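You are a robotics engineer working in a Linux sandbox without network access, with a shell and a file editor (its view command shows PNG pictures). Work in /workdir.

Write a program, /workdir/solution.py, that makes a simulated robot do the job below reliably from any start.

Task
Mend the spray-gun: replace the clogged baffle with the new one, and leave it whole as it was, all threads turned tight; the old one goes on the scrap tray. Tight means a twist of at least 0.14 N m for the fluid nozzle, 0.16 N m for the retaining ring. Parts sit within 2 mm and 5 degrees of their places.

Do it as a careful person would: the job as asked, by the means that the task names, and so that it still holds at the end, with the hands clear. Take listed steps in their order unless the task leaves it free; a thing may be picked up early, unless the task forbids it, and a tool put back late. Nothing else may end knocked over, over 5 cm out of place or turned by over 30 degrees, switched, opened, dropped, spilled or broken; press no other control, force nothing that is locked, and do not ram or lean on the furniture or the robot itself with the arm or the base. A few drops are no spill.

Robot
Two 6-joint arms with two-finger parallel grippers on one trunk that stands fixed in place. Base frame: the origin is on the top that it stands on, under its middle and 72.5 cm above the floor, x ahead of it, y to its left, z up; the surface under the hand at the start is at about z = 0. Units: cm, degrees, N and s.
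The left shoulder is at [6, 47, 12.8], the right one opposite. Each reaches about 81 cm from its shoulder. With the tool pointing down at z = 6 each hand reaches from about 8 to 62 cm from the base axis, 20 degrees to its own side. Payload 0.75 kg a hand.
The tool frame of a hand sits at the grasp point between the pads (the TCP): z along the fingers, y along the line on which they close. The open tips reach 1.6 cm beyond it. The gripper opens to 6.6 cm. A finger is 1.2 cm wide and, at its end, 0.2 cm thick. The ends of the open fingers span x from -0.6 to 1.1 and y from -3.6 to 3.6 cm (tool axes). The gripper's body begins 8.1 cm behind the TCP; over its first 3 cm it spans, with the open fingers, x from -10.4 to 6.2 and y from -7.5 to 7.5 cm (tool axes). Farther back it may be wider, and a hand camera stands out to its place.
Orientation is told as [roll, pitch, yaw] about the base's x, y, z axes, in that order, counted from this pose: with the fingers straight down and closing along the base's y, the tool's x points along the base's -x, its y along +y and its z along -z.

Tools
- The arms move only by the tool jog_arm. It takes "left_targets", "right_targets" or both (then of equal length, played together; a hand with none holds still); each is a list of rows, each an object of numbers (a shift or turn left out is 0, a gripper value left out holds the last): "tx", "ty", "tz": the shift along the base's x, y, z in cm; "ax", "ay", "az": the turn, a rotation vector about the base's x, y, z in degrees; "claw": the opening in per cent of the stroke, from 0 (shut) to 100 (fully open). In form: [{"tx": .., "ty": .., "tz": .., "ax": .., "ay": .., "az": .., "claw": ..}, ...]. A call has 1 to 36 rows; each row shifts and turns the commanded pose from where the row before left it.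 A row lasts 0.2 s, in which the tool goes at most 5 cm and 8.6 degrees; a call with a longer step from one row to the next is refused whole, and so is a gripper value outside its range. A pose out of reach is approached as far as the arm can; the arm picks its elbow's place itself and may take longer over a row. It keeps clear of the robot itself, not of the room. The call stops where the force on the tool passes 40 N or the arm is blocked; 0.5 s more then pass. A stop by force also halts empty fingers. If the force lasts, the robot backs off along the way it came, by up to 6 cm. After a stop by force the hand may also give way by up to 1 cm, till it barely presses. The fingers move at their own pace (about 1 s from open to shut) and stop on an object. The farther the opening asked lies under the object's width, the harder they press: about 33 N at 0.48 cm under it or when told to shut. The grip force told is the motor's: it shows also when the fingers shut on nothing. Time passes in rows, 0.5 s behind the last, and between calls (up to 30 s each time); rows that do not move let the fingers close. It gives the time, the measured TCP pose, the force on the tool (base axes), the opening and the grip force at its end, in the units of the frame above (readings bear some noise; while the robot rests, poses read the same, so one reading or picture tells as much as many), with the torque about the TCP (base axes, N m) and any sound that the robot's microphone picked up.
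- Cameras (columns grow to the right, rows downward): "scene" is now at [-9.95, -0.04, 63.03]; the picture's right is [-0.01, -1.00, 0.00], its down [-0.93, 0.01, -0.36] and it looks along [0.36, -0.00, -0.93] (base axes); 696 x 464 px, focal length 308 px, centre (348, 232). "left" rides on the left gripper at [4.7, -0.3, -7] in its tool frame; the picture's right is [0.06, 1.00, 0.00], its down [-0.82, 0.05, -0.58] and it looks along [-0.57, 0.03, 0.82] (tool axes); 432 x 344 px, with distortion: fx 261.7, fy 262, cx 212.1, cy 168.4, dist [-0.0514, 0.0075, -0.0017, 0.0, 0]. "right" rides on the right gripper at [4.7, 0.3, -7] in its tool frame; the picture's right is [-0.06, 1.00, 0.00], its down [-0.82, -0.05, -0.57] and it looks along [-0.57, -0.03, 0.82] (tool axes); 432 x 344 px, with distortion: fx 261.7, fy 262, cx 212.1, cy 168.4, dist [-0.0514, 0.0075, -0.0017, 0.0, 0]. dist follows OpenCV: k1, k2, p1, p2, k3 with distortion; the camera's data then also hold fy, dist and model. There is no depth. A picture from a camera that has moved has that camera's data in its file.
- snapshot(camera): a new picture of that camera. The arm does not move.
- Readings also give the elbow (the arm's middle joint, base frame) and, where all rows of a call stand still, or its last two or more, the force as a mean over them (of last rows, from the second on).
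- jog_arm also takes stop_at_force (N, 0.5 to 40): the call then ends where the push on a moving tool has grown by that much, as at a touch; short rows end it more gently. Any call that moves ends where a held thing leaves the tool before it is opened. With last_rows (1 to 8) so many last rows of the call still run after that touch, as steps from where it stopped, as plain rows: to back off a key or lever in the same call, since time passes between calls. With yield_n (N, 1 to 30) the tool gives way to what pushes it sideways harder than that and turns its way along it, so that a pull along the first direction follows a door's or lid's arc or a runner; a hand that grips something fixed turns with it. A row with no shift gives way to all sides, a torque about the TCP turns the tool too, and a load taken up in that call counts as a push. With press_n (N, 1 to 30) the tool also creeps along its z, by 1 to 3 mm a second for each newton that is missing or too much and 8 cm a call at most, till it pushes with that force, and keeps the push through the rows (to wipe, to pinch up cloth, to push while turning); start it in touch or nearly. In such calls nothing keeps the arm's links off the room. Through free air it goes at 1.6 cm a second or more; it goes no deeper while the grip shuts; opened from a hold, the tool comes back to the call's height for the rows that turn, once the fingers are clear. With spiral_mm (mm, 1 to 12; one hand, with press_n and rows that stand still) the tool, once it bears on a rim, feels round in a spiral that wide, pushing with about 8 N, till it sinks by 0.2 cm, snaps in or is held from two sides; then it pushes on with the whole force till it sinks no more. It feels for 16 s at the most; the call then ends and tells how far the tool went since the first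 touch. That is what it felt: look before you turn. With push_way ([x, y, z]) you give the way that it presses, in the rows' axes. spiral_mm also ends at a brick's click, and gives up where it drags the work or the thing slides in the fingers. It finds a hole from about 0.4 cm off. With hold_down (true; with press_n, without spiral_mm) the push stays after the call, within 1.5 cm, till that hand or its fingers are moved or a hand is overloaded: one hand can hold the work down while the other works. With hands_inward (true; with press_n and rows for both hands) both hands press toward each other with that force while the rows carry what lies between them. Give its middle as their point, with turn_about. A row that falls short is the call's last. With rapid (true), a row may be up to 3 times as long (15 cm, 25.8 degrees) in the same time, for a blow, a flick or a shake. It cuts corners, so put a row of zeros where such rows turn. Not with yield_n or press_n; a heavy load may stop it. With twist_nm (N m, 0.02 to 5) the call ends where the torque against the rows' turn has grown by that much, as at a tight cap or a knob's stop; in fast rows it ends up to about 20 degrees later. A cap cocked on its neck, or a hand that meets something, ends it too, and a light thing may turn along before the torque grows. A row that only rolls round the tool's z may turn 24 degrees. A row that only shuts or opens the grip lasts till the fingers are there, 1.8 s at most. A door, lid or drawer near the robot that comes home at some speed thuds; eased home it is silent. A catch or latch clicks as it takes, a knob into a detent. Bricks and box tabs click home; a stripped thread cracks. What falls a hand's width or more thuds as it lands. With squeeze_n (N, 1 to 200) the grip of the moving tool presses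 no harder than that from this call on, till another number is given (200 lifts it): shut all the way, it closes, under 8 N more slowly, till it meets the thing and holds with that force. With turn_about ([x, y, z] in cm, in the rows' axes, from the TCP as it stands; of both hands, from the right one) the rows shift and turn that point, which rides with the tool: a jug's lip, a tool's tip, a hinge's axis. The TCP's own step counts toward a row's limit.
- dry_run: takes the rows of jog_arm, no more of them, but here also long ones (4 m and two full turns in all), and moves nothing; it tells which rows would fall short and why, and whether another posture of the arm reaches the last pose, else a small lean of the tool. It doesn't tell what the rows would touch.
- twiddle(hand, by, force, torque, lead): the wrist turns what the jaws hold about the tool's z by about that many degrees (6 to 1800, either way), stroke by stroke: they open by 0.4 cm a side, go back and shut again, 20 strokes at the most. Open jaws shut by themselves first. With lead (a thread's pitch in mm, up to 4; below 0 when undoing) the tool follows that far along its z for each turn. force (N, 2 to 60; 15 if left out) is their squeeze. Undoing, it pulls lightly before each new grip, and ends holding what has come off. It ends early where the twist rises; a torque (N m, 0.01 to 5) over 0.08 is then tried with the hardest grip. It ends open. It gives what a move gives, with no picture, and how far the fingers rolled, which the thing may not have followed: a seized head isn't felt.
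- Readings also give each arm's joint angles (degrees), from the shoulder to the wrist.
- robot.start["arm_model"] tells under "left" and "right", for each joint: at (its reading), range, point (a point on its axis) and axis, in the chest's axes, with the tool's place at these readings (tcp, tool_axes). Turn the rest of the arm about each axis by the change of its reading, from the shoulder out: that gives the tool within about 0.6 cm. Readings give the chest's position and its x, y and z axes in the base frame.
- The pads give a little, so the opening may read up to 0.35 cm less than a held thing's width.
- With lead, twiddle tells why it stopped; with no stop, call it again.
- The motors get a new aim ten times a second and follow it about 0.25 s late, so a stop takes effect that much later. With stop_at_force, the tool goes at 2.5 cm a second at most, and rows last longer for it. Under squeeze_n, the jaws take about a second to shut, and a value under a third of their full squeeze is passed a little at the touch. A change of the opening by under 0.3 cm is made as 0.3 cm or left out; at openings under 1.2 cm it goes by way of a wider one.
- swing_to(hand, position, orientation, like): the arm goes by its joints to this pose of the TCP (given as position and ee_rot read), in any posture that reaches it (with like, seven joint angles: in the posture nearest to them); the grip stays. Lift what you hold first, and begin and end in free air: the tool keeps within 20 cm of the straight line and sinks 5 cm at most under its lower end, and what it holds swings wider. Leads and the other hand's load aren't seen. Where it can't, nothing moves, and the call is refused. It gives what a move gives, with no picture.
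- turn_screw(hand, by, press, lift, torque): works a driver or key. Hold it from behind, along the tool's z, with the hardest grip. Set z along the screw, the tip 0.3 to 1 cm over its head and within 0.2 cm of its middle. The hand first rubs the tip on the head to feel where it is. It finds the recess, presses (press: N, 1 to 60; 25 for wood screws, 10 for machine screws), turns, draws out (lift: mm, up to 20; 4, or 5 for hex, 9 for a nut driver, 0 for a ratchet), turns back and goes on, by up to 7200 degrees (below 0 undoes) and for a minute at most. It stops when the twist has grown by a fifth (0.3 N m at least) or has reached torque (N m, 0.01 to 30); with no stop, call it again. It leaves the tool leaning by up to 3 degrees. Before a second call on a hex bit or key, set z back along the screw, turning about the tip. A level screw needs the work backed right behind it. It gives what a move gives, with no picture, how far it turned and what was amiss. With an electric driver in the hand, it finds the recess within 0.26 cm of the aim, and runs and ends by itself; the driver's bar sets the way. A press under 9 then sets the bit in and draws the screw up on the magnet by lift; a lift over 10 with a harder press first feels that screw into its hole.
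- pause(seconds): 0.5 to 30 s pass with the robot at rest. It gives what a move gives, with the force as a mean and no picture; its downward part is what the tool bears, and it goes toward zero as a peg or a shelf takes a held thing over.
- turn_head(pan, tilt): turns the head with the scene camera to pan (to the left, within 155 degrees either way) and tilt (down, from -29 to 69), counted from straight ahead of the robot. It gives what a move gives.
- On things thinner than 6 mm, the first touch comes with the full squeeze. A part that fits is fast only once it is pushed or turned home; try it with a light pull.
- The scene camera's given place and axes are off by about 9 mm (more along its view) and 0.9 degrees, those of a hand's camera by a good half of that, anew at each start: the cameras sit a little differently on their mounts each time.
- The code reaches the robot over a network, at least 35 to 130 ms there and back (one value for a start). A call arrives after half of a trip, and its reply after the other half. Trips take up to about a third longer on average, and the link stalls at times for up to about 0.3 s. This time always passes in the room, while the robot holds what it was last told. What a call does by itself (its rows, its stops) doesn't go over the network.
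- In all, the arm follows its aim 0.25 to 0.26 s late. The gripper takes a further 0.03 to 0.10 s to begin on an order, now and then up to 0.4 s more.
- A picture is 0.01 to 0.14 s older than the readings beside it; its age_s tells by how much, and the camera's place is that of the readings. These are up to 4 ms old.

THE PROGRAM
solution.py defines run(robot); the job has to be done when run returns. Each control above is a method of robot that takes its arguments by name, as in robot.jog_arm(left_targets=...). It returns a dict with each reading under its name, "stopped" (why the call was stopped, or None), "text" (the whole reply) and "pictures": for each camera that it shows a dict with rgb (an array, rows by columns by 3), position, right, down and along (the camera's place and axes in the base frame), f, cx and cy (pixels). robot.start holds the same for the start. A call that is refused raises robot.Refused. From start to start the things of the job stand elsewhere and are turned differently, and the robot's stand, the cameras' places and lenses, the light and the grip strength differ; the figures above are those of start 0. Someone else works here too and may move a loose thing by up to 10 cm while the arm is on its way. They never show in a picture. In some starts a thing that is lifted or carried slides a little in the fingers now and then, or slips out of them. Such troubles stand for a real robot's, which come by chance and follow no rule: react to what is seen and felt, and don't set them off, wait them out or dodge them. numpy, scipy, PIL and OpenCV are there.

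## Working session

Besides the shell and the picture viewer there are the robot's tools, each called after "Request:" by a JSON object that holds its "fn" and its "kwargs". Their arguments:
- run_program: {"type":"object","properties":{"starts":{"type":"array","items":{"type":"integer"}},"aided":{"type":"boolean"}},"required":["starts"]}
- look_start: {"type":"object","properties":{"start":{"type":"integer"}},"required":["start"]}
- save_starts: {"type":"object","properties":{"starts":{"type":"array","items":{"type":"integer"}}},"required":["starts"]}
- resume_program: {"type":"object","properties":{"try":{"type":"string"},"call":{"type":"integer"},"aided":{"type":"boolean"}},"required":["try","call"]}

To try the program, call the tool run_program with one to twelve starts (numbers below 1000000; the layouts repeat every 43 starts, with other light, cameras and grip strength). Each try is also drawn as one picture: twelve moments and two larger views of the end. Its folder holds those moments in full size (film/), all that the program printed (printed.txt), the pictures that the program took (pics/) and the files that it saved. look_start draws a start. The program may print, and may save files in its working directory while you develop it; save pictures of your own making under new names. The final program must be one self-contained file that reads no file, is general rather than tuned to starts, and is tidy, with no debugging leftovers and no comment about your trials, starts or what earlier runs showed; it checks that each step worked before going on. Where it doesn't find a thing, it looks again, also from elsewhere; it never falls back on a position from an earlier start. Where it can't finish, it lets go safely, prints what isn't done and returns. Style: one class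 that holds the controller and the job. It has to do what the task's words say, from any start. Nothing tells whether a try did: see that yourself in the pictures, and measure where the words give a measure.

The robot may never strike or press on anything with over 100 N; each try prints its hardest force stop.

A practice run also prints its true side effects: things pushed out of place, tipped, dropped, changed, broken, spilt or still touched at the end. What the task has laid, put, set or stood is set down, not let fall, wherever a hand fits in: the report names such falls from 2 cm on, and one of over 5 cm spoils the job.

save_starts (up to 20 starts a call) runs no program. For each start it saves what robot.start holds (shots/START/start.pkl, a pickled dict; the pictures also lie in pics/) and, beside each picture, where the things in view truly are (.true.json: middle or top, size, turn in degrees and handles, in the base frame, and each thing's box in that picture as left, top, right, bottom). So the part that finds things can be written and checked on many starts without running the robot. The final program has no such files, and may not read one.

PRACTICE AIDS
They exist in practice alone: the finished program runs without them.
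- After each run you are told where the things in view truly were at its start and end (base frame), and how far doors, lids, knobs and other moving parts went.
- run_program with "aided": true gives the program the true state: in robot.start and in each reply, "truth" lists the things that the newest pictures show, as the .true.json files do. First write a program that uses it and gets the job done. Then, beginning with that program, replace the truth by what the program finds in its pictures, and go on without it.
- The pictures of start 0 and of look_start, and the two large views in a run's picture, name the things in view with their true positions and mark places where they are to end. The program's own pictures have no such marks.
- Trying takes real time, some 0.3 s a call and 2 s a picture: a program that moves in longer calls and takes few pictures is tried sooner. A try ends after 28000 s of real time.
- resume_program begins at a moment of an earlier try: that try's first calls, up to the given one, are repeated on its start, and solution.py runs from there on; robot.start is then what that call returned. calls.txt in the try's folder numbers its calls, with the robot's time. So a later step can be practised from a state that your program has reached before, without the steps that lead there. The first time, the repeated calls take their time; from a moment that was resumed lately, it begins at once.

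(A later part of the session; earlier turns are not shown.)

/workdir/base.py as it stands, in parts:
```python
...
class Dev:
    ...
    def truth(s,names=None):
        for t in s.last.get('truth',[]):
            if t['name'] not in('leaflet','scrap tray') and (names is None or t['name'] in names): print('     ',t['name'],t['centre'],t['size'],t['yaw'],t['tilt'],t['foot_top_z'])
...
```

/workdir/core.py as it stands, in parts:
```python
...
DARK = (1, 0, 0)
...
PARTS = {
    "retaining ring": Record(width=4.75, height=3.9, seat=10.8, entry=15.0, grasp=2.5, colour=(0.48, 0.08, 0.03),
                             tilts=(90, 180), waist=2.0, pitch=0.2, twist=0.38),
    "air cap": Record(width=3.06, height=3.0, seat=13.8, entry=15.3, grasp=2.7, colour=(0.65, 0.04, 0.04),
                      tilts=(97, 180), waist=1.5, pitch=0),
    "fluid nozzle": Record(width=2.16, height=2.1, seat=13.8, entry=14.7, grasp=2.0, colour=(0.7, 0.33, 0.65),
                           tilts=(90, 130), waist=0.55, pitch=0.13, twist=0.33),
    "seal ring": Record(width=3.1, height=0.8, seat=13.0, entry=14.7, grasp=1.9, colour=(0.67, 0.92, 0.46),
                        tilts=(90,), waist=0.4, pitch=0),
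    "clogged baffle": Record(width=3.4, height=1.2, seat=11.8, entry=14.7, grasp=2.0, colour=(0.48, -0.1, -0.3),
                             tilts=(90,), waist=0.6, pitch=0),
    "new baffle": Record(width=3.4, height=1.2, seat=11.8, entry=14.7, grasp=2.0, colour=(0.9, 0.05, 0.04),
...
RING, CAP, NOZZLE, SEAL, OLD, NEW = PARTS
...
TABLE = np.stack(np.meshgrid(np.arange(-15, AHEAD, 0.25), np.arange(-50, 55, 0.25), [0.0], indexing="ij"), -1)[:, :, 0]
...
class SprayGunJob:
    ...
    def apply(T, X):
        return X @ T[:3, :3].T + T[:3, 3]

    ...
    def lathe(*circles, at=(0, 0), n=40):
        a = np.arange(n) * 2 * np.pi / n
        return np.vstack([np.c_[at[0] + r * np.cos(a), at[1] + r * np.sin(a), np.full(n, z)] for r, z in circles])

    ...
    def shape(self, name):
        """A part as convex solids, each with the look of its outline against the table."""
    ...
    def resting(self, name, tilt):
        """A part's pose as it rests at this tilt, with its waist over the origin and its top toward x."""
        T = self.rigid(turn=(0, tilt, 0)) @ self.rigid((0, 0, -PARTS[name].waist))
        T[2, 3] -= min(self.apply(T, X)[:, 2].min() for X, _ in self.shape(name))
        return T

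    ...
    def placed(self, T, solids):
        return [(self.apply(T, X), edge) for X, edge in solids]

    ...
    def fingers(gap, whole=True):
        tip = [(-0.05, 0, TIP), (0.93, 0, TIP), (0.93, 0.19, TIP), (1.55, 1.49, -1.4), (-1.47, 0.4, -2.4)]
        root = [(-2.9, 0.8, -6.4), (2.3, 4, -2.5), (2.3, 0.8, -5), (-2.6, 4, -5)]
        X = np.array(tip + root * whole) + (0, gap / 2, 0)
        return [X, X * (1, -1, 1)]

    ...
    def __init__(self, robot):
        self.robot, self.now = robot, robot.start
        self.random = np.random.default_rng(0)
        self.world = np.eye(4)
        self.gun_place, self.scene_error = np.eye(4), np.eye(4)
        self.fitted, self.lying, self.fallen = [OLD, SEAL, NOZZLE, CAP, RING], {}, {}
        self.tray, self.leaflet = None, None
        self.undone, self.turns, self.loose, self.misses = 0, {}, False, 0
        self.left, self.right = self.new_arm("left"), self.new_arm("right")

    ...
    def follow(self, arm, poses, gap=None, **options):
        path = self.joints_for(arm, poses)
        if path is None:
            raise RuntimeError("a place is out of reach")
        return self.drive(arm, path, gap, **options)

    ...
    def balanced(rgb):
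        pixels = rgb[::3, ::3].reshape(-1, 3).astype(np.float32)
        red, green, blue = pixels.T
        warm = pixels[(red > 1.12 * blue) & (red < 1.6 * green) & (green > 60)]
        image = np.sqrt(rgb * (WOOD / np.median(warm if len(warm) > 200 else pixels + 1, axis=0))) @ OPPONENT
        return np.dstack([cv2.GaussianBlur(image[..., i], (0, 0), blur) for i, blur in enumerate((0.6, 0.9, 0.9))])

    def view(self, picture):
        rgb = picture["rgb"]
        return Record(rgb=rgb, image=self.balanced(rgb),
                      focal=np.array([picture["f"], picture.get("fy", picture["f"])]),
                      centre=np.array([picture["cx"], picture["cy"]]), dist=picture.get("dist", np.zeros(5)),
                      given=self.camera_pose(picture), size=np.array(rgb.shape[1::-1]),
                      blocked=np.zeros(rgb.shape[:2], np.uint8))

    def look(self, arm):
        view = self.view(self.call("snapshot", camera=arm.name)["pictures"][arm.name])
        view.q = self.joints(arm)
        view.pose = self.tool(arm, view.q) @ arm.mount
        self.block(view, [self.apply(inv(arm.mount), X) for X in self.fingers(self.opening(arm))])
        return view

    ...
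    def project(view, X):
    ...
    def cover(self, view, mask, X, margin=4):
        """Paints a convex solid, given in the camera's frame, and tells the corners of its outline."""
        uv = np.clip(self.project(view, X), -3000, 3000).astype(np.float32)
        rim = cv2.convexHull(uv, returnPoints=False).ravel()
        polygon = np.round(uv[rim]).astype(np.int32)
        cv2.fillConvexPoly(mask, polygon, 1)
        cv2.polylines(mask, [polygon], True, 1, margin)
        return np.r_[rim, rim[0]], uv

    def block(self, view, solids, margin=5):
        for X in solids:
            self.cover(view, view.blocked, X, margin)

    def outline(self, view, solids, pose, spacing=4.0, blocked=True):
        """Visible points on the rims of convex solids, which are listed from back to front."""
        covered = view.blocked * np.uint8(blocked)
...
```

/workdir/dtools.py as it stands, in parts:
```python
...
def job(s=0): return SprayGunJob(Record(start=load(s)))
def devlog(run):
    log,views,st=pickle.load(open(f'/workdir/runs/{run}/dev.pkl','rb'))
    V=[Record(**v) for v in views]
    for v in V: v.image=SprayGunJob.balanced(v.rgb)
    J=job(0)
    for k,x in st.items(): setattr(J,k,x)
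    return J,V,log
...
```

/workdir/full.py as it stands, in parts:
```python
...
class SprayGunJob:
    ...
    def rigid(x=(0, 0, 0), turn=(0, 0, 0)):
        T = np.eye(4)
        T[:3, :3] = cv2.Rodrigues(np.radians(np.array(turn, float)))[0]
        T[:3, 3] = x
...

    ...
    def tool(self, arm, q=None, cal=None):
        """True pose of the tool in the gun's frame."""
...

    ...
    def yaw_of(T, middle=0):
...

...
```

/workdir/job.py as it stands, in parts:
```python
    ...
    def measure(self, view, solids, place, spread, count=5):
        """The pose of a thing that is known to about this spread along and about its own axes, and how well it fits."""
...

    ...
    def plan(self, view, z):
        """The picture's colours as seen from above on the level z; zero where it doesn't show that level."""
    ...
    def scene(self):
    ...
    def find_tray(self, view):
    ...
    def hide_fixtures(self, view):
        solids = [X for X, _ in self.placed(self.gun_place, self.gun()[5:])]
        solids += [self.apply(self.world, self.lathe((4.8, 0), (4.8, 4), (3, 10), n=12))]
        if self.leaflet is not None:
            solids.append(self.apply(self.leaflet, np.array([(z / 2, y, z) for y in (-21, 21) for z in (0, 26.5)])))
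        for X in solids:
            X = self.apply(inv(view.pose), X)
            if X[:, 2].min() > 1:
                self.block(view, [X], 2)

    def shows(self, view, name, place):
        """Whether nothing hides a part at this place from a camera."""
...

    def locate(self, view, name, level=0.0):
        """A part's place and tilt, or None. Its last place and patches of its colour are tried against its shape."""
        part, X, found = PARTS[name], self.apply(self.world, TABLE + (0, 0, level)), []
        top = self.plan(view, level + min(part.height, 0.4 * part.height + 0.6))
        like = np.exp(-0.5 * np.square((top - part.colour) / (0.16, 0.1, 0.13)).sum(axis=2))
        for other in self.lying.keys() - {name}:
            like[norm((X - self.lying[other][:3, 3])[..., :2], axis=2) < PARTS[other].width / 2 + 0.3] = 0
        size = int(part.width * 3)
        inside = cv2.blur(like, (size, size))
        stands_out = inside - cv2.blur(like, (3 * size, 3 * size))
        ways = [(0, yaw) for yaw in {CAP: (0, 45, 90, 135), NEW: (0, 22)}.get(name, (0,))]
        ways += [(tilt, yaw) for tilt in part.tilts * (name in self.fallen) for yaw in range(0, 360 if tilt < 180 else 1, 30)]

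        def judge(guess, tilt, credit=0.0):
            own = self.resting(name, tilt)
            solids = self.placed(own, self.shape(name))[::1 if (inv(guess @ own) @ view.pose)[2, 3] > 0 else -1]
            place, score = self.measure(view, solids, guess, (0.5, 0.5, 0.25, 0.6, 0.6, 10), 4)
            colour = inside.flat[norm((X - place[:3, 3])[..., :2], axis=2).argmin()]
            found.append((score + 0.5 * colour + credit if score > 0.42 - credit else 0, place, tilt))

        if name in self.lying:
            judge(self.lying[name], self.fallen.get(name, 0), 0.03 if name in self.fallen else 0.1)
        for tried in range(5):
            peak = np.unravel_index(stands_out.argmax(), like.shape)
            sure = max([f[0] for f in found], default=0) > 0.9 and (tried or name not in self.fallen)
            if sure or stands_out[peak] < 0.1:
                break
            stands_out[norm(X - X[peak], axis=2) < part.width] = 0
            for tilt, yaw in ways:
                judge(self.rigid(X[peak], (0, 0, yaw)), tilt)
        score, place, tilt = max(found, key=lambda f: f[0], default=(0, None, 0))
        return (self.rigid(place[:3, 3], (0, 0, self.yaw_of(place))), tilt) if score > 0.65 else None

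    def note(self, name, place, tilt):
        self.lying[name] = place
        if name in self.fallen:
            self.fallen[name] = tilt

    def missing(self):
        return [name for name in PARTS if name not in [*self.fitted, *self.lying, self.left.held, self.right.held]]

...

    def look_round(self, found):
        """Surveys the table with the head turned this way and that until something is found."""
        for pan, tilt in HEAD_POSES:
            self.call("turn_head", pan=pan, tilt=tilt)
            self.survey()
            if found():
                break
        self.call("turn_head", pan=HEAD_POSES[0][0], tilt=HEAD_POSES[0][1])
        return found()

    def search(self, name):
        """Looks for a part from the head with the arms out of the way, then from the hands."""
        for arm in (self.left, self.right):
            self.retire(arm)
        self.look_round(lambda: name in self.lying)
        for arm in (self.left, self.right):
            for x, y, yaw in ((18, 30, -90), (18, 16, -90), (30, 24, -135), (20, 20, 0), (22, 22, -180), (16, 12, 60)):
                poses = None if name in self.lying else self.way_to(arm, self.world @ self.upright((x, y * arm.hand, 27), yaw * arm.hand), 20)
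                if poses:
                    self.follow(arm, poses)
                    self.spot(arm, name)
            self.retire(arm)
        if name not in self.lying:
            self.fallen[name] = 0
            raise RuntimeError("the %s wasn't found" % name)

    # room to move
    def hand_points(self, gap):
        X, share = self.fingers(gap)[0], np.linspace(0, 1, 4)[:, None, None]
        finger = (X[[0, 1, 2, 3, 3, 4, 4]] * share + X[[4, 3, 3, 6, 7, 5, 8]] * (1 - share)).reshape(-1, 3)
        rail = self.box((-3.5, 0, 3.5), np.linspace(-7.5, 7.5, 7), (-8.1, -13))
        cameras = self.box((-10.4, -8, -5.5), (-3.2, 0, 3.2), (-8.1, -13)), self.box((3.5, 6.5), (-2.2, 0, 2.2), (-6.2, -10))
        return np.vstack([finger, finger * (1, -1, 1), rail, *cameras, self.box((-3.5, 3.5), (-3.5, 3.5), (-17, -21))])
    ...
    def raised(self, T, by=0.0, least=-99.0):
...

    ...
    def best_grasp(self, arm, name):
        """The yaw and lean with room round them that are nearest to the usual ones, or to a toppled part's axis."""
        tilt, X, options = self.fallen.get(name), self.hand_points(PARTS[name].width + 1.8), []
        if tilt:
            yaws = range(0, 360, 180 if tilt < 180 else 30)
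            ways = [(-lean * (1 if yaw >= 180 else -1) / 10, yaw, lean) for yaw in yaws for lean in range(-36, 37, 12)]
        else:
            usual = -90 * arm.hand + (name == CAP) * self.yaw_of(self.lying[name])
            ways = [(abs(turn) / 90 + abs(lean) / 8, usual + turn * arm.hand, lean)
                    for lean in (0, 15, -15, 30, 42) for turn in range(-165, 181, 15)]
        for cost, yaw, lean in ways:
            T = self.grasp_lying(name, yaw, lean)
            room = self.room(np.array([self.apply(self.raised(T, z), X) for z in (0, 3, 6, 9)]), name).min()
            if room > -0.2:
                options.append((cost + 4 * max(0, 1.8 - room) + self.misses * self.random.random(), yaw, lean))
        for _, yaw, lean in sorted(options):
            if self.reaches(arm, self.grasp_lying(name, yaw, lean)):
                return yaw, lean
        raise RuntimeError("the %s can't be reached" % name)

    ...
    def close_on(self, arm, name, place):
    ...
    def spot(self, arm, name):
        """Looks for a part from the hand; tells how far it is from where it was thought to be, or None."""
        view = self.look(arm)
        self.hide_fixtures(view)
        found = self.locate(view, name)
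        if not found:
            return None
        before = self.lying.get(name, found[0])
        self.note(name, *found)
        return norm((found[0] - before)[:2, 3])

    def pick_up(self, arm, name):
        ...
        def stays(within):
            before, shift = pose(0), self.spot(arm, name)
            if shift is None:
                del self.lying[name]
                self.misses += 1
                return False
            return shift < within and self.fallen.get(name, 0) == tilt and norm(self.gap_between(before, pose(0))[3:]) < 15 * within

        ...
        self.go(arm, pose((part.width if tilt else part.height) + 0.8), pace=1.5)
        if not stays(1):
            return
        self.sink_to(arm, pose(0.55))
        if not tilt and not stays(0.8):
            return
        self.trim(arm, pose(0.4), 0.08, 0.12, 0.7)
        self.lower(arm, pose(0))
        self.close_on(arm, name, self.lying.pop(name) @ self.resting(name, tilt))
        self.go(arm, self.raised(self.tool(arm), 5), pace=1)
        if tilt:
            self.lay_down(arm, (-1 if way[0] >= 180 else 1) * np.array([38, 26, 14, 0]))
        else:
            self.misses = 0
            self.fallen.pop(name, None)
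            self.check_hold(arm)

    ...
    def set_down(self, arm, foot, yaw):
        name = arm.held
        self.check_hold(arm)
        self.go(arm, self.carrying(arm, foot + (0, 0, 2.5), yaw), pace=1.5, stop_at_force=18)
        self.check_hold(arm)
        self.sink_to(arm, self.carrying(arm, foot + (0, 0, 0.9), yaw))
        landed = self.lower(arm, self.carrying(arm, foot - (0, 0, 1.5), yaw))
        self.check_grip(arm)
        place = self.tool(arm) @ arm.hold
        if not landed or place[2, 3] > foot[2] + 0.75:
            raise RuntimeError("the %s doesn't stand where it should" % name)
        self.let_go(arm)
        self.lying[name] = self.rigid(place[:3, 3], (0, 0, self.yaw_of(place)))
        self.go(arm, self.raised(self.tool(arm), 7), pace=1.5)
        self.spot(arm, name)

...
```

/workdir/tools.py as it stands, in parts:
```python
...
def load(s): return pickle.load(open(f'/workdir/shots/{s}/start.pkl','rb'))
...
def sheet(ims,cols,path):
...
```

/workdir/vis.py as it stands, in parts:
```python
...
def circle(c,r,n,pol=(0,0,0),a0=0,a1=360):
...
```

```bash
cd /workdir; cat t15.py; for r in 015 016 017 020; do python3 t15.py $r; done
```

```text
import re,sys,glob,numpy as np
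for f in sorted(sum([glob.glob('runs/%s*/log.txt'%p) for p in sys.argv[1:]],[])):
    last=None
    for l in open(f):
        if 'close_on' in l or 'let_go' in l: last=None
        m=re.search(r'hold \d+ (.*?) \[(.*?)\] in hand \[(.*?)\] ax \[(.*?)\] gap (\S+)',l)
        if m:
            h=np.array(m.group(3).split()+m.group(4).split(),float)
            if last is not None and (np.abs(h-last)[:3].max()>.12 or np.abs(h-last)[3:].max()>2.2): print(f[5:-8],l[:12],m.group(1),m.group(2),last,'->',h,m.group(5))
            last=h
        if 'left the tool' in l or 'MOVED' in l: print(f[5:-8],l.strip()[:150])
015_start12  202  336.2  seal ring 0.8, 0.89 [ 0.04 -0.    1.91  0.23  0.09] -> [-0.06 -0.02  2.01  4.15  0.74] 2.98
015_start13  212  350.9  seal ring 0.9, 0.92 [ 0.03 -0.01  1.93 -0.56  0.09] -> [-0.07  0.01  2.07 -0.34  0.12] 2.97
015_start13  361  525.0  fluid nozzle 0.62, 0.63 [ 0.19  0.01  1.94 -0.29  0.14] -> [ 0.24  0.01  2.07 -0.66  0.17] 1.96
015_start13 736  864.3  ! jog_arm {'stopped': 'stopped in row 24 (left hand): the held thing left the tool; the commanded pose is now the measured one'}
015_start19  105  175.5  air cap 0.64, 0.64 [ 0.11 -0.01  2.31  1.08  0.1 ] -> [-0.02  0.01  2.46  1.67 -0.11] 2.89
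015_start2   72  140.0  retaining ring 0.89, 0.89 [ 0.12 -0.01  2.31  0.83  0.06] -> [ 0.16 -0.    2.43 -0.34  0.07] 4.54
015_start3   73  138.0  retaining ring 0.87, 0.87 [ 0.18  0.    2.38  0.99 -0.19] -> [ 0.24  0.01  2.61 -0.9  -0.05] 4.55
015_start3  101  169.3  air cap 0.6, 0.62 [ 0.07 -0.    2.31  0.32  0.11] -> [ 0.05 -0.    2.53  0.52  0.37] 2.88
015_start3  167  285.1  fluid nozzle 0.45, 0.53 [ 0.06  0.01  1.87 -0.11  0.06] -> [ 0.08  0.01  2.   -0.55  0.09] 1.95
015_start3  196  317.9  seal ring 0.89, 0.9 [ 0.1   0.01  1.93  0.12 -0.31] -> [-0.    0.01  2.08  0.11 -0.31] 2.98
015_start3 305  438.9    !! MOVED seal ring [24.3, 27.8, 0.4] [24.9, 22.4, 0.4] 0
015_start3  531  714.0  retaining ring 0.63, 0.63 [0.19 0.   2.56 0.65 0.11] -> [ 0.24  0.01  2.87 -1.33 -0.03] 4.55
015_start3 914 1044.7  ! jog_arm {'stopped': 'stopped in row 4 (left hand): the held thing left the tool; the commanded pose is now the measured one'}
015_start3 RuntimeError: the arm was stopped: stopped in row 4 (left hand): the held thing left the tool; the commanded pose is now the measured one
015_start4  178  294.9  fluid nozzle 0.43, 0.57 [ 0.17  0.    2.07 -0.55  0.28] -> [ 0.11  0.    2.31 -6.35  0.21] 1.95
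015_start4 520  701.3      !! MOVED air cap [36.1, 8.0, 9.1] [25.6, 45.6, 30.6] 2
015_start4 523  706.3      !! MOVED air cap [25.6, 45.6, 30.7] [26.0, 45.7, 29.7] 0
015_start6  199  331.1  seal ring 0.86, 0.9 [ 0.09 -0.    1.84 -0.36  0.04] -> [-0.01  0.    1.97 -0.23  0.04] 2.98
016_start0   71  138.6  retaining ring 0.86, 0.87 [ 0.15  0.02  2.36  0.6  -0.33] -> [ 0.26  0.02  2.7  -2.82 -0.07] 4.54
016_start0  510  733.8  retaining ring 0.64, 0.65 [ 0.19  0.02  2.29  0.34 -0.1 ] -> [ 0.26  0.03  2.68 -1.51 -0.17] 4.54
016_start1  201  344.7  seal ring 0.86, 0.88 [ 0.31 -0.02  1.85 -0.05  0.09] -> [0.23 0.01 1.98 0.17 0.09] 2.98
016_start19  107  178.7  air cap 0.63, 0.64 [ 0.21 -0.01  2.59  0.69  0.14] -> [0.08 0.02 2.71 1.57 0.03] 2.89
016_start19  170  295.0  fluid nozzle 0.56, 0.59 [ 0.2  -0.01  1.81  0.08 -0.01] -> [ 0.22  0.    2.08 -0.03 -0.  ] 1.95
016_start19  464  651.9  air cap 0.59, 0.6 [ 0.2   0.03  2.68  1.54 -0.42] -> [ 0.35  0.    2.5   0.64 -0.34] 2.89
016_start2  168  301.9  fluid nozzle 0.64, 0.64 [ 0.26  0.01  1.92 -0.26  0.14] -> [ 0.26  0.01  2.04 -0.27  0.12] 1.96
016_start2  232  379.9  clogged baffle 0.62, 0.71 [  0.33  -0.02   2.58 -17.98   0.1 ] -> [  0.44  -0.03   2.84 -21.29   0.51] 3.16
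016_start2 234  384.2      ! jog_arm {'stopped': 'stopped in row 4 (right hand): the held thing left the tool; the commanded pose is now the measured one'}
016_start3  103  173.8  air cap 0.62, 0.63 [ 0.12 -0.02  2.61 -0.06  0.2 ] -> [0.01 0.01 2.74 0.77 0.19] 2.9
016_start3  197  323.8  seal ring 0.87, 0.91 [ 0.16  0.    1.89 -0.09 -0.3 ] -> [ 0.04  0.    2.03  0.08 -0.31] 2.98
016_start3  456  636.3  air cap 0.53, 0.55 [ 0.17  0.02  2.61  1.62 -0.3 ] -> [ 0.3  -0.    2.5   0.71 -0.17] 2.88
016_start4   74  140.6  retaining ring 0.92, 0.91 [ 0.24  0.01  2.38  0.63 -0.15] -> [ 0.31  0.01  2.77 -1.6  -0.11] 4.54
016_start5  109  183.1  air cap 0.63, 0.63 [ 0.25 -0.01  2.44  0.16  0.38] -> [ 0.12 -0.01  2.55  0.95  0.06] 2.89
016_start6  205  339.5  seal ring 0.82, 0.9 [ 0.01 -0.01  1.92 -0.33 -0.14] -> [-0.11  0.01  2.09 -0.13 -0.17] 2.98
016_start7  104  175.7  air cap 0.55, 0.57 [ 0.28 -0.01  2.66 -0.76  0.01] -> [0.13 0.01 2.76 0.81 0.01] 2.89
016_start7  194  325.8  seal ring 0.78, 0.83 [ 0.26 -0.01  1.91 -0.11  0.03] -> [ 0.16 -0.01  2.05  0.17 -0.04] 2.98
016_start8  193  328.1  seal ring 0.77, 0.86 [ 0.19 -0.01  1.98 -0.64 -0.08] -> [ 0.04 -0.02  2.13  3.64  0.67] 2.97
016_start8  260  420.6  new baffle 0.6, 0.61 [-0.06 -0.    2.09 15.35 -0.53] -> [ 9.000e-02 -1.000e-02  1.910e+00  1.593e+01 -9.000e-02] 3.25
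016_start8 341  499.2    !! MOVED fluid nozzle [-9.9, 15.4, 1.1] [-14.9, 13.2, 1.1] 0
017_start50  198  335.8  seal ring 0.86, 0.91 [ 0.35 -0.    1.88 -0.83  0.23] -> [ 0.26  0.02  2.   -0.68  0.24] 2.98
017_start50 250  400.9      !! MOVED scrap tray [7.1, -25.5, 1.4] [7.8, -25.9, 1.4] 0
017_start52   77  145.3  retaining ring 0.87, 0.87 [ 0.06  0.01  2.46  1.25 -0.36] -> [ 0.19  0.02  2.91 -2.77 -0.07] 4.54
017_start54  292  446.5  new baffle 0.58, 0.59 [-8.000e-02  1.000e-02  2.160e+00  1.524e+01 -5.200e-01] -> [ 6.000e-02 -1.000e-02  1.990e+00  1.579e+01  2.400e-01] 3.28
017_start57  199  344.2  seal ring 0.88, 0.89 [ 0.35 -0.    1.98 -0.47  0.15] -> [ 0.26  0.    2.12 -0.4   0.16] 2.96
017_start58   99  180.7  air cap 0.67, 0.68 [ 0.2  -0.    2.51  0.4  -0.06] -> [ 0.07  0.02  2.64  1.19 -0.34] 2.88
017_start58 244  399.9      !! MOVED scrap tray [26.3, -22.1, 1.4] [25.7, -21.7, 1.4] 0
017_start58 251  413.0    !! MOVED new baffle [21.4, 27.3, 0.6] [26.1, 33.3, 0.6] 0
017_start58  470  694.3  air cap 0.61, 0.62 [ 0.39  0.02  2.68  1.05 -0.88] -> [ 0.51  0.01  2.56  0.33 -0.66] 2.88
017_start59 245  395.2      !! MOVED scrap tray [9.1, -25.1, 1.4] [8.5, -24.7, 1.4] 0
017_start59 309  462.6    !! MOVED seal ring [24.2, 19.0, 0.4] [23.2, 25.2, 0.4] 0
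017_start59  469  614.1  fluid nozzle 0.45, 0.6 [ 0.1   0.02  2.04 -0.31  0.02] -> [ 0.2   0.01  2.25 -4.74 -0.11] 1.95
017_start60  103  184.1  air cap 0.64, 0.67 [ 0.19  0.    2.67  0.26 -0.16] -> [ 0.05  0.    2.81  1.33 -0.2 ] 2.88
017_start60  396  563.9  fluid nozzle 0.68, 0.69 [ 0.18 -0.    1.81 -0.42 -0.06] -> [ 0.22  0.    2.02 -0.94 -0.06] 1.96
017_start61   80  154.6  retaining ring 0.89, 0.89 [ 0.28  0.01  2.4   0.43 -0.05] -> [ 0.33  0.    2.63  0.57 -0.01] 4.52
017_start61  112  195.1  air cap 0.62, 0.63 [ 0.18 -0.01  2.61  0.28  0.49] -> [ 0.05 -0.    2.72  1.13  0.33] 2.89
017_start61  180  319.5  fluid nozzle 0.73, 0.74 [ 0.19 -0.    1.98 -0.03  0.11] -> [ 0.21 -0.    2.2  -0.28  0.19] 1.94
020_start20  103  185.2  air cap 0.6, 0.61 [ 0.18 -0.01  2.76  0.55  0.31] -> [0.05 0.   2.9  1.13 0.14] 2.9
020_start20 199  344.5    ! jog_arm {'stopped': 'stopped in row 17 (left hand): the held thing left the tool; the commanded pose is now the measured one', 'heard'
020_start20 199  344.5  !! ERROR the arm was stopped: stopped in row 17 (left hand): the held thing left the tool; the commanded pose is now the measured one
020_start20 RuntimeError: the arm was stopped: stopped in row 17 (left hand): the held thing left the tool; the commanded pose is now the measured one
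020_start20  444  672.8  air cap 0.56, 0.58 [ 0.33  0.01  2.57  1.24 -0.61] -> [ 0.48  0.    2.41  0.49 -0.37] 2.88
020_start21  195  348.3  seal ring 0.86, 0.89 [ 0.28  0.    1.92  0.13 -0.27] -> [ 0.2  -0.01  2.06  0.46 -0.31] 3.0
020_start21  326  508.7  seal ring 0.78, 0.8 [-0.23 -0.    1.84 15.89 -0.97] -> [-3.000e-01  1.000e-02  2.070e+00  1.611e+01 -2.800e-01] 2.89
020_start21  460  698.2  air cap 0.55, 0.55 [ 0.18  0.01  2.66  1.27 -0.14] -> [ 0.2   0.01  2.54  1.88 -0.3 ] 2.89
020_start22  114  192.5  air cap 0.7, 0.7 [ 0.09 -0.01  2.66  0.55  0.27] -> [-0.05  0.01  2.8   1.3   0.3 ] 2.89
020_start23  422  569.0  fluid nozzle 0.67, 0.67 [ 0.23  0.01  1.99 -0.28  0.03] -> [ 0.3   0.01  2.14 -0.73  0.  ] 1.96
020_start24  209  349.2  seal ring 0.8, 0.84 [ 0.22  0.    1.97 -0.5  -0.29] -> [ 0.11  0.    2.11 -0.25 -0.33] 2.98
020_start24 268  419.1      !! MOVED scrap tray [24.1, -20.4, 1.4] [24.8, -20.8, 1.4] 0
020_start24 372  529.2    !! MOVED fluid nozzle [29.1, 9.9, 1.1] [29.2, 1.1, 1.1] 0
020_start25 255  400.5      !! MOVED scrap tray [17.7, -18.0, 1.4] [18.3, -18.4, 1.4] 0
020_start25  297  455.9  new baffle 0.27, 0.55 [ 6.100e-01 -1.000e-02  2.420e+00 -1.556e+01  2.300e-01] -> [ 7.600e-01 -2.000e-02  2.400e+00 -2.559e+01  1.370e+00] 3.21
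020_start26 315  487.7    !! MOVED retaining ring [30.0, 23.0, 1.9] [35.5, 28.2, 1.9] 0
020_start26  468  690.9  air cap 0.57, 0.56 [0.23 0.01 2.56 0.64 0.18] -> [0.24 0.02 2.44 1.26 0.15] 2.89
020_start27  447  641.8  air cap 0.62, 0.63 [ 0.18  0.    2.56  0.73 -0.01] -> [ 0.32 -0.02  2.41  0.34  0.06] 2.88
020_start28  105  179.2  air cap 0.66, 0.67 [ 0.19 -0.    2.68  0.25  0.08] -> [ 0.05  0.01  2.8   1.   -0.16] 2.89
020_start29  199  330.4  seal ring 0.91, 0.93 [ 0.26 -0.01  1.96 -0.36 -0.18] -> [ 0.18  0.01  2.08 -0.15 -0.19] 2.98
020_start29 262  407.8    !! MOVED new baffle [14.7, 22.0, 0.6] [12.6, 27.3, 0.6] 0
020_start30 373  548.6    ! jog_arm {'stopped': 'stopped in row 6 (left hand): the held thing left the tool; the commanded pose is now the measured one'}
020_start30 373  548.6  !! ERROR the arm was stopped: stopped in row 6 (left hand): the held thing left the tool; the commanded pose is now the measured one
020_start30 RuntimeError: the arm was stopped: stopped in row 6 (left hand): the held thing left the tool; the commanded pose is now the measured one
020_start30  500  767.0  air cap 0.61, 0.62 [ 0.18  0.    2.64  1.33 -0.09] -> [ 0.29 -0.02  2.5   0.9   0.24] 2.9
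020_start30  549  818.0  retaining ring 0.78, 0.78 [ 0.26 -0.01  2.59 -0.06  0.19] -> [ 0.28 -0.    2.71 -1.35  0.04] 4.54
```

```bash
cd /workdir; python3 - <<'E'
c=open('core.py').read(); j=open('job.py').read()
def rep(s,a,b):
    assert s.count(a)==1,(a,s.count(a)); return s.replace(a,b)
c=rep(c,'''uv = np.clip(self.project(view, X), -3000, 3000).astype(np.float32)''','''uv = np.clip(self.project(view, X), -20000, 20000).astype(np.float32)''')
c=rep(c,'''        for X in solids:
            self.cover(view, view.blocked, X, margin)
''','''        """Marks what convex solids hide, as far as they are in front of the camera."""
        for X in solids:
            front, back = X[X[:, 2] > 1.5][:, None], X[X[:, 2] <= 1.5]
            cut = front + (back - front) * (front[..., 2:] - 1.5) / (front[..., 2:] - back[:, 2:])
            if len(front):
                self.cover(view, view.blocked, np.hstack([front, cut]).reshape(-1, 3), margin)
''')
j=rep(j,'''        for X in solids:
            X = self.apply(inv(view.pose), X)
            if X[:, 2].min() > 1:
                self.block(view, [X], 2)
''','''        self.block(view, [self.apply(inv(view.pose), X) for X in solids], 2)
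''')
open('core.py','w').write(c); open('job.py','w').write(j)
E
cat > t22.py <<'E'
from dtools import *
ims=[]
for run,ks in (('020_start26',(80,56,57,15,47,79)),('020_start25',(29,47,48,49,50,51)),('020_start30',(64,66,70,67,68,15))):
    J,V,log=devlog(run)
    for k in ks:
        v=V[k]; J.fitted=v.fitted
        if v.arm!='scene':
            v.blocked[:]=0; J.block(v,[J.apply(inv(v.mount),X) for X in J.fingers(v.gap)])
        J.hide_fixtures(v)
        im=v.rgb.copy(); im[v.blocked>0]=im[v.blocked>0]*.5+np.array([0,0,110])
        ims.append(cv2.resize(im if v.arm=='scene' else im[::-1,::-1].copy(),(300,240)))
sheet(ims,6,'tmp/a.png')
E
python3 t22.py
```

```text
(no output)
```

View /workdir/tmp/a.png

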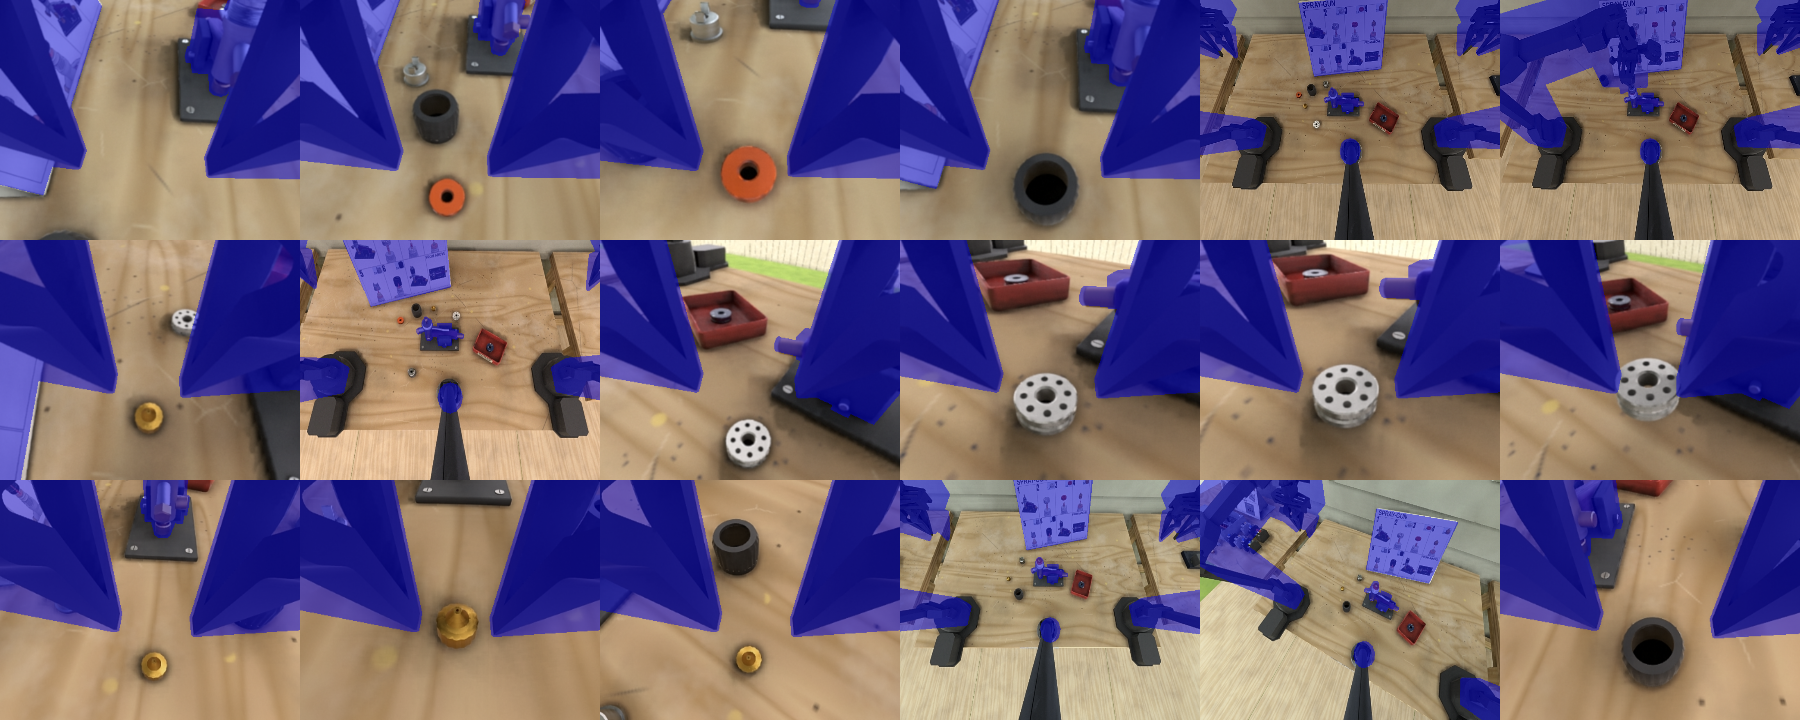

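```bash
cd /workdir; python3 - <<'E'
j=open('job.py').read()
def rep(s,a,b):
    assert s.count(a)==1,(a,s.count(a)); return s.replace(a,b)
j=rep(j,'''        return (self.rigid(place[:3, 3], (0, 0, self.yaw_of(place))), tilt) if score > 0.65 else None''','''        self.best = score
        return (self.rigid(place[:3, 3], (0, 0, self.yaw_of(place))), tilt) if score > 0.65 else None''')
open('job.py','w').write(j)
E
cat > t23.py <<'E'
from dtools import *
import glob,collections,time
R=collections.defaultdict(list); t0=time.time()
for f in sorted(glob.glob('runs/%s*/dev.pkl'%sys.argv[1]))[int(sys.argv[2])::2]:
    run=f.split('/')[1]; J,V,log=devlog(run); last={}
    for k,v in enumerate(V):
        last.update({n:np.array(t['centre'])-J.g for n,t in v.truth.items()})
        if k<8 or v.arm!='scene' and (v.held or not 7<v.tool[2,3]<13): continue
        J.fitted=v.fitted; J.fallen={}
        if v.arm!='scene':
            v.blocked[:]=0; J.block(v,[J.apply(inv(v.mount),X) for X in J.fingers(v.gap)])
        J.hide_fixtures(v)
        for n in v.lying:
            J.lying={a:b for a,b in v.lying.items() if a!=n}
            r=J.locate(v,n); vis=J.shows(v,n,v.lying[n])
            ok=r is not None and norm((r[0][:3,3]-last[n])[:2])<2
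            if r is not None and not ok: print(run,k,v.arm,n,'FALSE %.2f'%J.best,r[0][:3,3],'vis',vis,flush=True)
            if vis or ok: R[(n,v.arm=='scene')].append(J.best*ok)
for k in sorted(R): print(k,len(R[k]),np.percentile(R[k],(0,5,10,25,50,90)))
print(time.time()-t0)
E
(python3 t23.py 020 0 > tmp/o0.txt & python3 t23.py 020 1 > tmp/o1.txt; wait); cat tmp/o0.txt tmp/o1.txt
```

```text
020_start24 32 scene air cap FALSE 0.74 [-4.26  3.08 -0.02] vis False
020_start26 42 scene air cap FALSE 0.72 [-3.78  3.58  0.07] vis False
020_start26 71 scene air cap FALSE 0.67 [0.8  3.23 0.05] vis False
020_start28 48 left retaining ring FALSE 1.00 [-16.78 -59.32   0.15] vis False
020_start28 48 left air cap FALSE 0.78 [12.58 -2.28  0.86] vis False
('air cap', False) 24 [0.69 0.76 0.79 0.89 0.95 1.08]
('air cap', True) 31 [0.91 0.92 0.92 0.99 1.06 1.16]
('clogged baffle', False) 14 [0.   0.   0.   0.   0.68 0.88]
('clogged baffle', True) 47 [0.89 0.92 0.93 0.95 1.06 1.09]
('fluid nozzle', False) 18 [0.81 0.82 0.9  0.95 0.97 1.04]
('fluid nozzle', True) 20 [0.   0.   0.   0.   0.69 0.89]
('new baffle', False) 11 [0.89 0.95 1.01 1.04 1.12 1.18]
('new baffle', True) 37 [1.21 1.22 1.22 1.22 1.25 1.3 ]
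('retaining ring', False) 21 [0.   0.95 0.96 1.   1.04 1.16]
('retaining ring', True) 46 [1.1  1.12 1.14 1.15 1.18 1.31]
('seal ring', False) 14 [0.71 0.87 0.98 1.08 1.11 1.22]
('seal ring', True) 16 [1.01 1.02 1.03 1.16 1.18 1.21]
219.94239020347595
020_start25 19 scene retaining ring FALSE 0.92 [ 31.28 -11.43   0.05] vis False
020_start29 46 right retaining ring FALSE 1.23 [13.47  9.47 -0.85] vis True
('air cap', False) 15 [0.66 0.73 0.79 0.91 0.99 1.08]
('air cap', True) 31 [0.97 0.98 1.   1.   1.03 1.1 ]
('clogged baffle', False) 11 [0.   0.   0.   0.   0.65 1.01]
('clogged baffle', True) 32 [0.87 0.88 0.89 0.93 0.98 1.03]
('fluid nozzle', False) 16 [0.   0.62 0.83 0.86 0.94 1.03]
('fluid nozzle', True) 19 [0.   0.   0.   0.71 0.76 0.82]
('new baffle', False) 15 [0.84 0.9  0.96 1.07 1.11 1.19]
('new baffle', True) 21 [0.87 1.09 1.09 1.11 1.18 1.23]
('retaining ring', False) 23 [0.   0.92 0.94 0.98 1.03 1.21]
('retaining ring', True) 25 [0.85 1.02 1.02 1.11 1.15 1.17]
('seal ring', False) 13 [0.92 0.95 0.97 1.09 1.11 1.15]
('seal ring', True) 13 [0.86 0.95 1.02 1.06 1.11 1.16]
163.41894340515137
```

```bash
cd /workdir; python3 - <<'E'
c=open('core.py').read(); j=open('job.py').read()
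def rep(s,a,b):
    assert s.count(a)==1,(a,s.count(a)); return s.replace(a,b)
a=j.index('    def locate(self'); b=j.index('    def look_round(self')
j=j[:a]+'''    def locate(self, view, name, level=0.0):
        """A part's place and tilt, or None. Its last place and patches of its colour are tried against its shape."""
        part, X, found = PARTS[name], self.apply(self.world, TABLE + (0, 0, level)), []
        last = self.lying.get(name)

        def near(place, radius):
            return norm((X - place[:3, 3])[..., :2], axis=2) < radius

        def judge(guess, tilt, credit):
            own, solids = self.resting(name, tilt), self.shape(name)
            if (inv(guess @ own) @ view.pose)[2, 3] < 0:
                solids = solids[::-1] + [(self.lathe((part.bore, 0)), DARK)]
            place, score = self.measure(view, self.placed(own, solids), guess, (0.5, 0.5, 0.25, 0.6, 0.6, 10), 4)
            if score + credit > 0.42:
                found.append((score + credit + 0.5 * inside[near(place, 0.3)].max(initial=0), place, tilt))

        top = self.plan(view, level + min(part.height, 0.4 * part.height + 0.6))
        like = np.exp(-0.5 * np.square((top - part.colour) / (0.16, 0.1, 0.13)).sum(axis=2))
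        for other in self.lying.keys() - {name}:
            like[near(self.lying[other], PARTS[other].width / 2 + 0.3)] = 0
        size = int(part.width * 3)
        inside = cv2.blur(like, (size, size))
        stands_out = inside - cv2.blur(like, (3 * size, 3 * size))
        for place in self.vacant:
            stands_out[near(place, 2)] = 0
        ways = [(0, yaw) for yaw in {CAP: (0, 45, 90, 135), NEW: (0, 22)}.get(name, (0,))]
        ways += [(tilt, yaw) for tilt in part.tilts * (name in self.fallen) for yaw in range(0, 360 if tilt < 180 else 1, 30)]
        if last is not None:
            stands_out *= near(last, 13)
            judge(last, self.fallen.get(name, 0), 0.03 if name in self.fallen else 0.1)
        for tried in range(5):
            peak = np.unravel_index(stands_out.argmax(), like.shape)
            sure = max([f[0] for f in found], default=0) > 0.9 and (tried or name not in self.fallen)
            if sure or stands_out[peak] < 0.1:
                break
            stands_out[near(self.rigid(X[peak]), part.width)] = 0
            doubt = last is not None and norm(X[peak] - last[:3, 3]) > 2 and not self.shows(view, name, last)
            for tilt, yaw in ways:
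                judge(self.rigid(X[peak], (0, 0, yaw)), tilt, -0.2 * doubt)
        score, place, tilt = max(found, key=lambda f: f[0], default=(0, None, 0))
        self.best = score; self.found = found
        return (self.rigid(place[:3, 3], (0, 0, self.yaw_of(place))), tilt) if score > 0.65 else None

    def missing(self):
        return [name for name in PARTS if name not in [*self.fitted, *self.lying, self.left.held, self.right.held]]

    def survey(self):
        """Looks from the head where the loose things are now. How a fallen part lies is left to a closer look."""
        view = self.scene()
        self.hide_fixtures(view)
        self.find_tray(view)
        for name in [name for name in self.lying if not self.fallen.get(name)] + self.missing():
            found = self.locate(view, name)
            if found and (name not in self.lying or norm((found[0] - self.lying[name])[:2, 3]) > 1.5):
                self.lying[name] = self.raised(found[0] @ self.rigid((0, 0, -found[0][2, 3])))

'''+j[b:]
j=rep(j,'self.lying[name] = self.raised(found[0] @ self.rigid((0, 0, -found[0][2, 3])))','self.lying[name] = self.rigid((0, 0, -found[0][2, 3])) @ found[0]')
j=rep(j,'''        before = self.lying.get(name, found[0])
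        self.note(name, *found)
''','''        before, self.lying[name] = self.lying.get(name, found[0]), found[0]
        if name in self.fallen:
            self.fallen[name] = found[1]
''')
j=rep(j,'''        if name not in self.lying:
            self.fallen[name] = 0
            raise RuntimeError("the %s wasn't found" % name)
''','''        if name not in self.lying:
            self.fallen[name], self.vacant = 0, []
            raise RuntimeError("the %s wasn't found" % name)

    def lose_track(self, name):
        self.vacant.append(self.lying.pop(name))
        self.misses += 1
        if name in self.fallen:
            self.fallen[name] = 0
''')
j=rep(j,'''                del self.lying[name]
                self.misses += 1
                return False
''','''                self.lose_track(name)
                return False
''')
j=rep(j,'''        raise RuntimeError("the %s can't be reached" % name)''','''        self.lose_track(name)
        raise RuntimeError("the %s can't be reached" % name)''')
j=rep(j,'''        self.close_on(arm, name, self.lying.pop(name) @ self.resting(name, tilt))
''','''        self.close_on(arm, name, self.lying[name] @ self.resting(name, tilt))
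        del self.lying[name], self.vacant[:]
''')
j=rep(j,'''        solids += [self.apply(self.world, self.lathe((4.8, 0), (4.8, 4), (3, 10), n=12))]
''','''        solids += [self.apply(self.world, self.lathe((4.8, 0), (4.8, 4), (3, 10), n=12))]
        solids += [self.apply(self.world, self.lathe((10, 0), (10, 3), (7, 12), at=arm.points[0], n=12)) for arm in (self.left, self.right)]
''')
j=rep(j,'''            raise RuntimeError("the %s doesn't stand where it should" % name)
''','''            raise RuntimeError("the %s doesn't stand where it should" % name)
        self.follow(arm, [self.raised(self.tool(arm), 0.12)], free=False)
''')
c=rep(c,'self.fitted, self.lying, self.fallen = [OLD, SEAL, NOZZLE, CAP, RING], {}, {}','self.fitted, self.lying, self.fallen, self.vacant = [OLD, SEAL, NOZZLE, CAP, RING], {}, {}, []')
c=rep(c,'tilts=(90, 180), waist=2.0,','bore=2.05, tilts=(90, 180), waist=2.0,')
c=rep(c,'tilts=(97, 180),','bore=1.25, tilts=(97, 180),')
c=rep(c,'tilts=(90, 130),','bore=0.52, tilts=(90, 130),')
c=rep(c,'tilts=(90,), waist=0.4','bore=0.52, tilts=(90,), waist=0.4')
c=c.replace('      tilts=(90,), waist=0.6','      bore=0.52, tilts=(90,), waist=0.6')
open('core.py','w').write(c); open('job.py','w').write(j)
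E
cat > t24.py <<'E'
from dtools import *
import collections,time
O=pickle.load(open(sys.argv[1],'rb')); J=job(0); C=collections.Counter(); t0=time.time()
half=int(sys.argv[2]); names=sys.argv[3:]
sel=[o for o in O if o['view']['arm']!='scene' and o['dist']<26 and (not names or any(n in o['name'] for n in names))]
for i,o in list(enumerate(sel))[half::2]:
    v=Record(**o['view']); v.image=J.balanced(v.rgb); n=o['name']
    for k,x in o['st'].items(): setattr(J,k,x)
    J.fitted=v.fitted; J.fallen={n:0}; J.lying={a:b for a,b in v.lying.items() if a!=n}; J.lying[n]=J.rigid(o['c']*(1,1,0)+(0.5,-.5,0))
    v.blocked=v.blocked*0; J.block(v,[J.apply(inv(v.mount),X) for X in J.fingers(v.gap)]); J.hide_fixtures(v)
    r=J.locate(v,n); tt=o['t']['tilt']
    got='None' if r is None else r[1] if norm((r[0][:3,3]-o['c'])[:2])<2 else 'far'
    by={}
    for s,p,t in J.found: by[t]=max(by.get(t,0),round(s,2))
    good=got not in('None','far') and (abs(got-tt)<15 or n in(SEAL,OLD,NEW) and abs(180-got-tt)<15)
    C[(n,round(tt/10)*10,good)]+=1
    print('' if good else 'BAD',i,o['run'],o['k'],n,tt,'d%.0f'%o['dist'],got,{a:float(b) for a,b in by.items()},flush=True)
print(sorted(C.items()),time.time()-t0)
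E
(python3 t24.py tmp/fall.pkl 0 > tmp/o0.txt & python3 t24.py tmp/fall.pkl 1 > tmp/o1.txt; wait); grep -h "BAD\|^\[" tmp/o0.txt tmp/o1.txt | sort -k5,6 | cut -c1-600
```

```text
[(('air cap', 0, True), 4), (('air cap', 100, False), 3), (('air cap', 100, True), 5), (('fluid nozzle', 0, True), 10), (('fluid nozzle', 90, True), 7), (('fluid nozzle', 130, False), 1), (('fluid nozzle', 130, True), 17), (('retaining ring', 0, True), 1), (('retaining ring', 90, True), 5), (('seal ring', 0, True), 12), (('seal ring', 180, True), 2)] 246.56362676620483
[(('air cap', 0, True), 8), (('air cap', 100, False), 2), (('air cap', 100, True), 6), (('clogged baffle', 0, True), 1), (('fluid nozzle', 0, True), 9), (('fluid nozzle', 90, False), 1), (('fluid nozzle', 90, True), 7), (('fluid nozzle', 130, True), 16), (('retaining ring', 0, True), 3), (('retaining ring', 90, True), 3), (('seal ring', 0, True), 7), (('seal ring', 180, True), 5)] 332.09799790382385
BAD 1 019_start87 28 air cap 100 d17 None {}
BAD 107 019_start97 139 air cap 100 d15 None {}
BAD 2 019_start87 33 air cap 100 d7 None {}
BAD 55 019_start92 17 air cap 100 d24 0 {0: 0.73}
BAD 56 019_start92 21 air cap 100 d21 None {}
BAD 47 019_start90 56 fluid nozzle 130 d10 None {}
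BAD 50 019_start90 91 fluid nozzle 90 d13 None {}
```

```bash
cd /workdir; cat > t25.py <<'E'
from dtools import *
O=pickle.load(open(sys.argv[1],'rb')); J=job(0); ims=[]
sel=[o for o in O if o['view']['arm']!='scene' and o['dist']<26]
for i in map(int,sys.argv[2:]):
    o=sel[i]; v=Record(**o['view']); v.image=J.balanced(v.rgb); n=o['name']
    for k,x in o['st'].items(): setattr(J,k,x)
    J.fitted=v.fitted
    v.blocked=v.blocked*0; J.block(v,[J.apply(inv(v.mount),X) for X in J.fingers(v.gap)]); J.hide_fixtures(v)
    im=(255*(v.rgb/255.)**.7).astype(np.uint8); im[v.blocked>0]=im[v.blocked>0]*.7+np.array([0,0,70]); cv2.circle(im,tuple(map(int,o['u'])),3,(0,255,0))
    ims.append(im[::-1,::-1].copy())
sheet(ims,4,'tmp/a.png')
E
python3 t25.py tmp/fall.pkl 1 107 2 55 56 47 50
```

```text
(no output)
```

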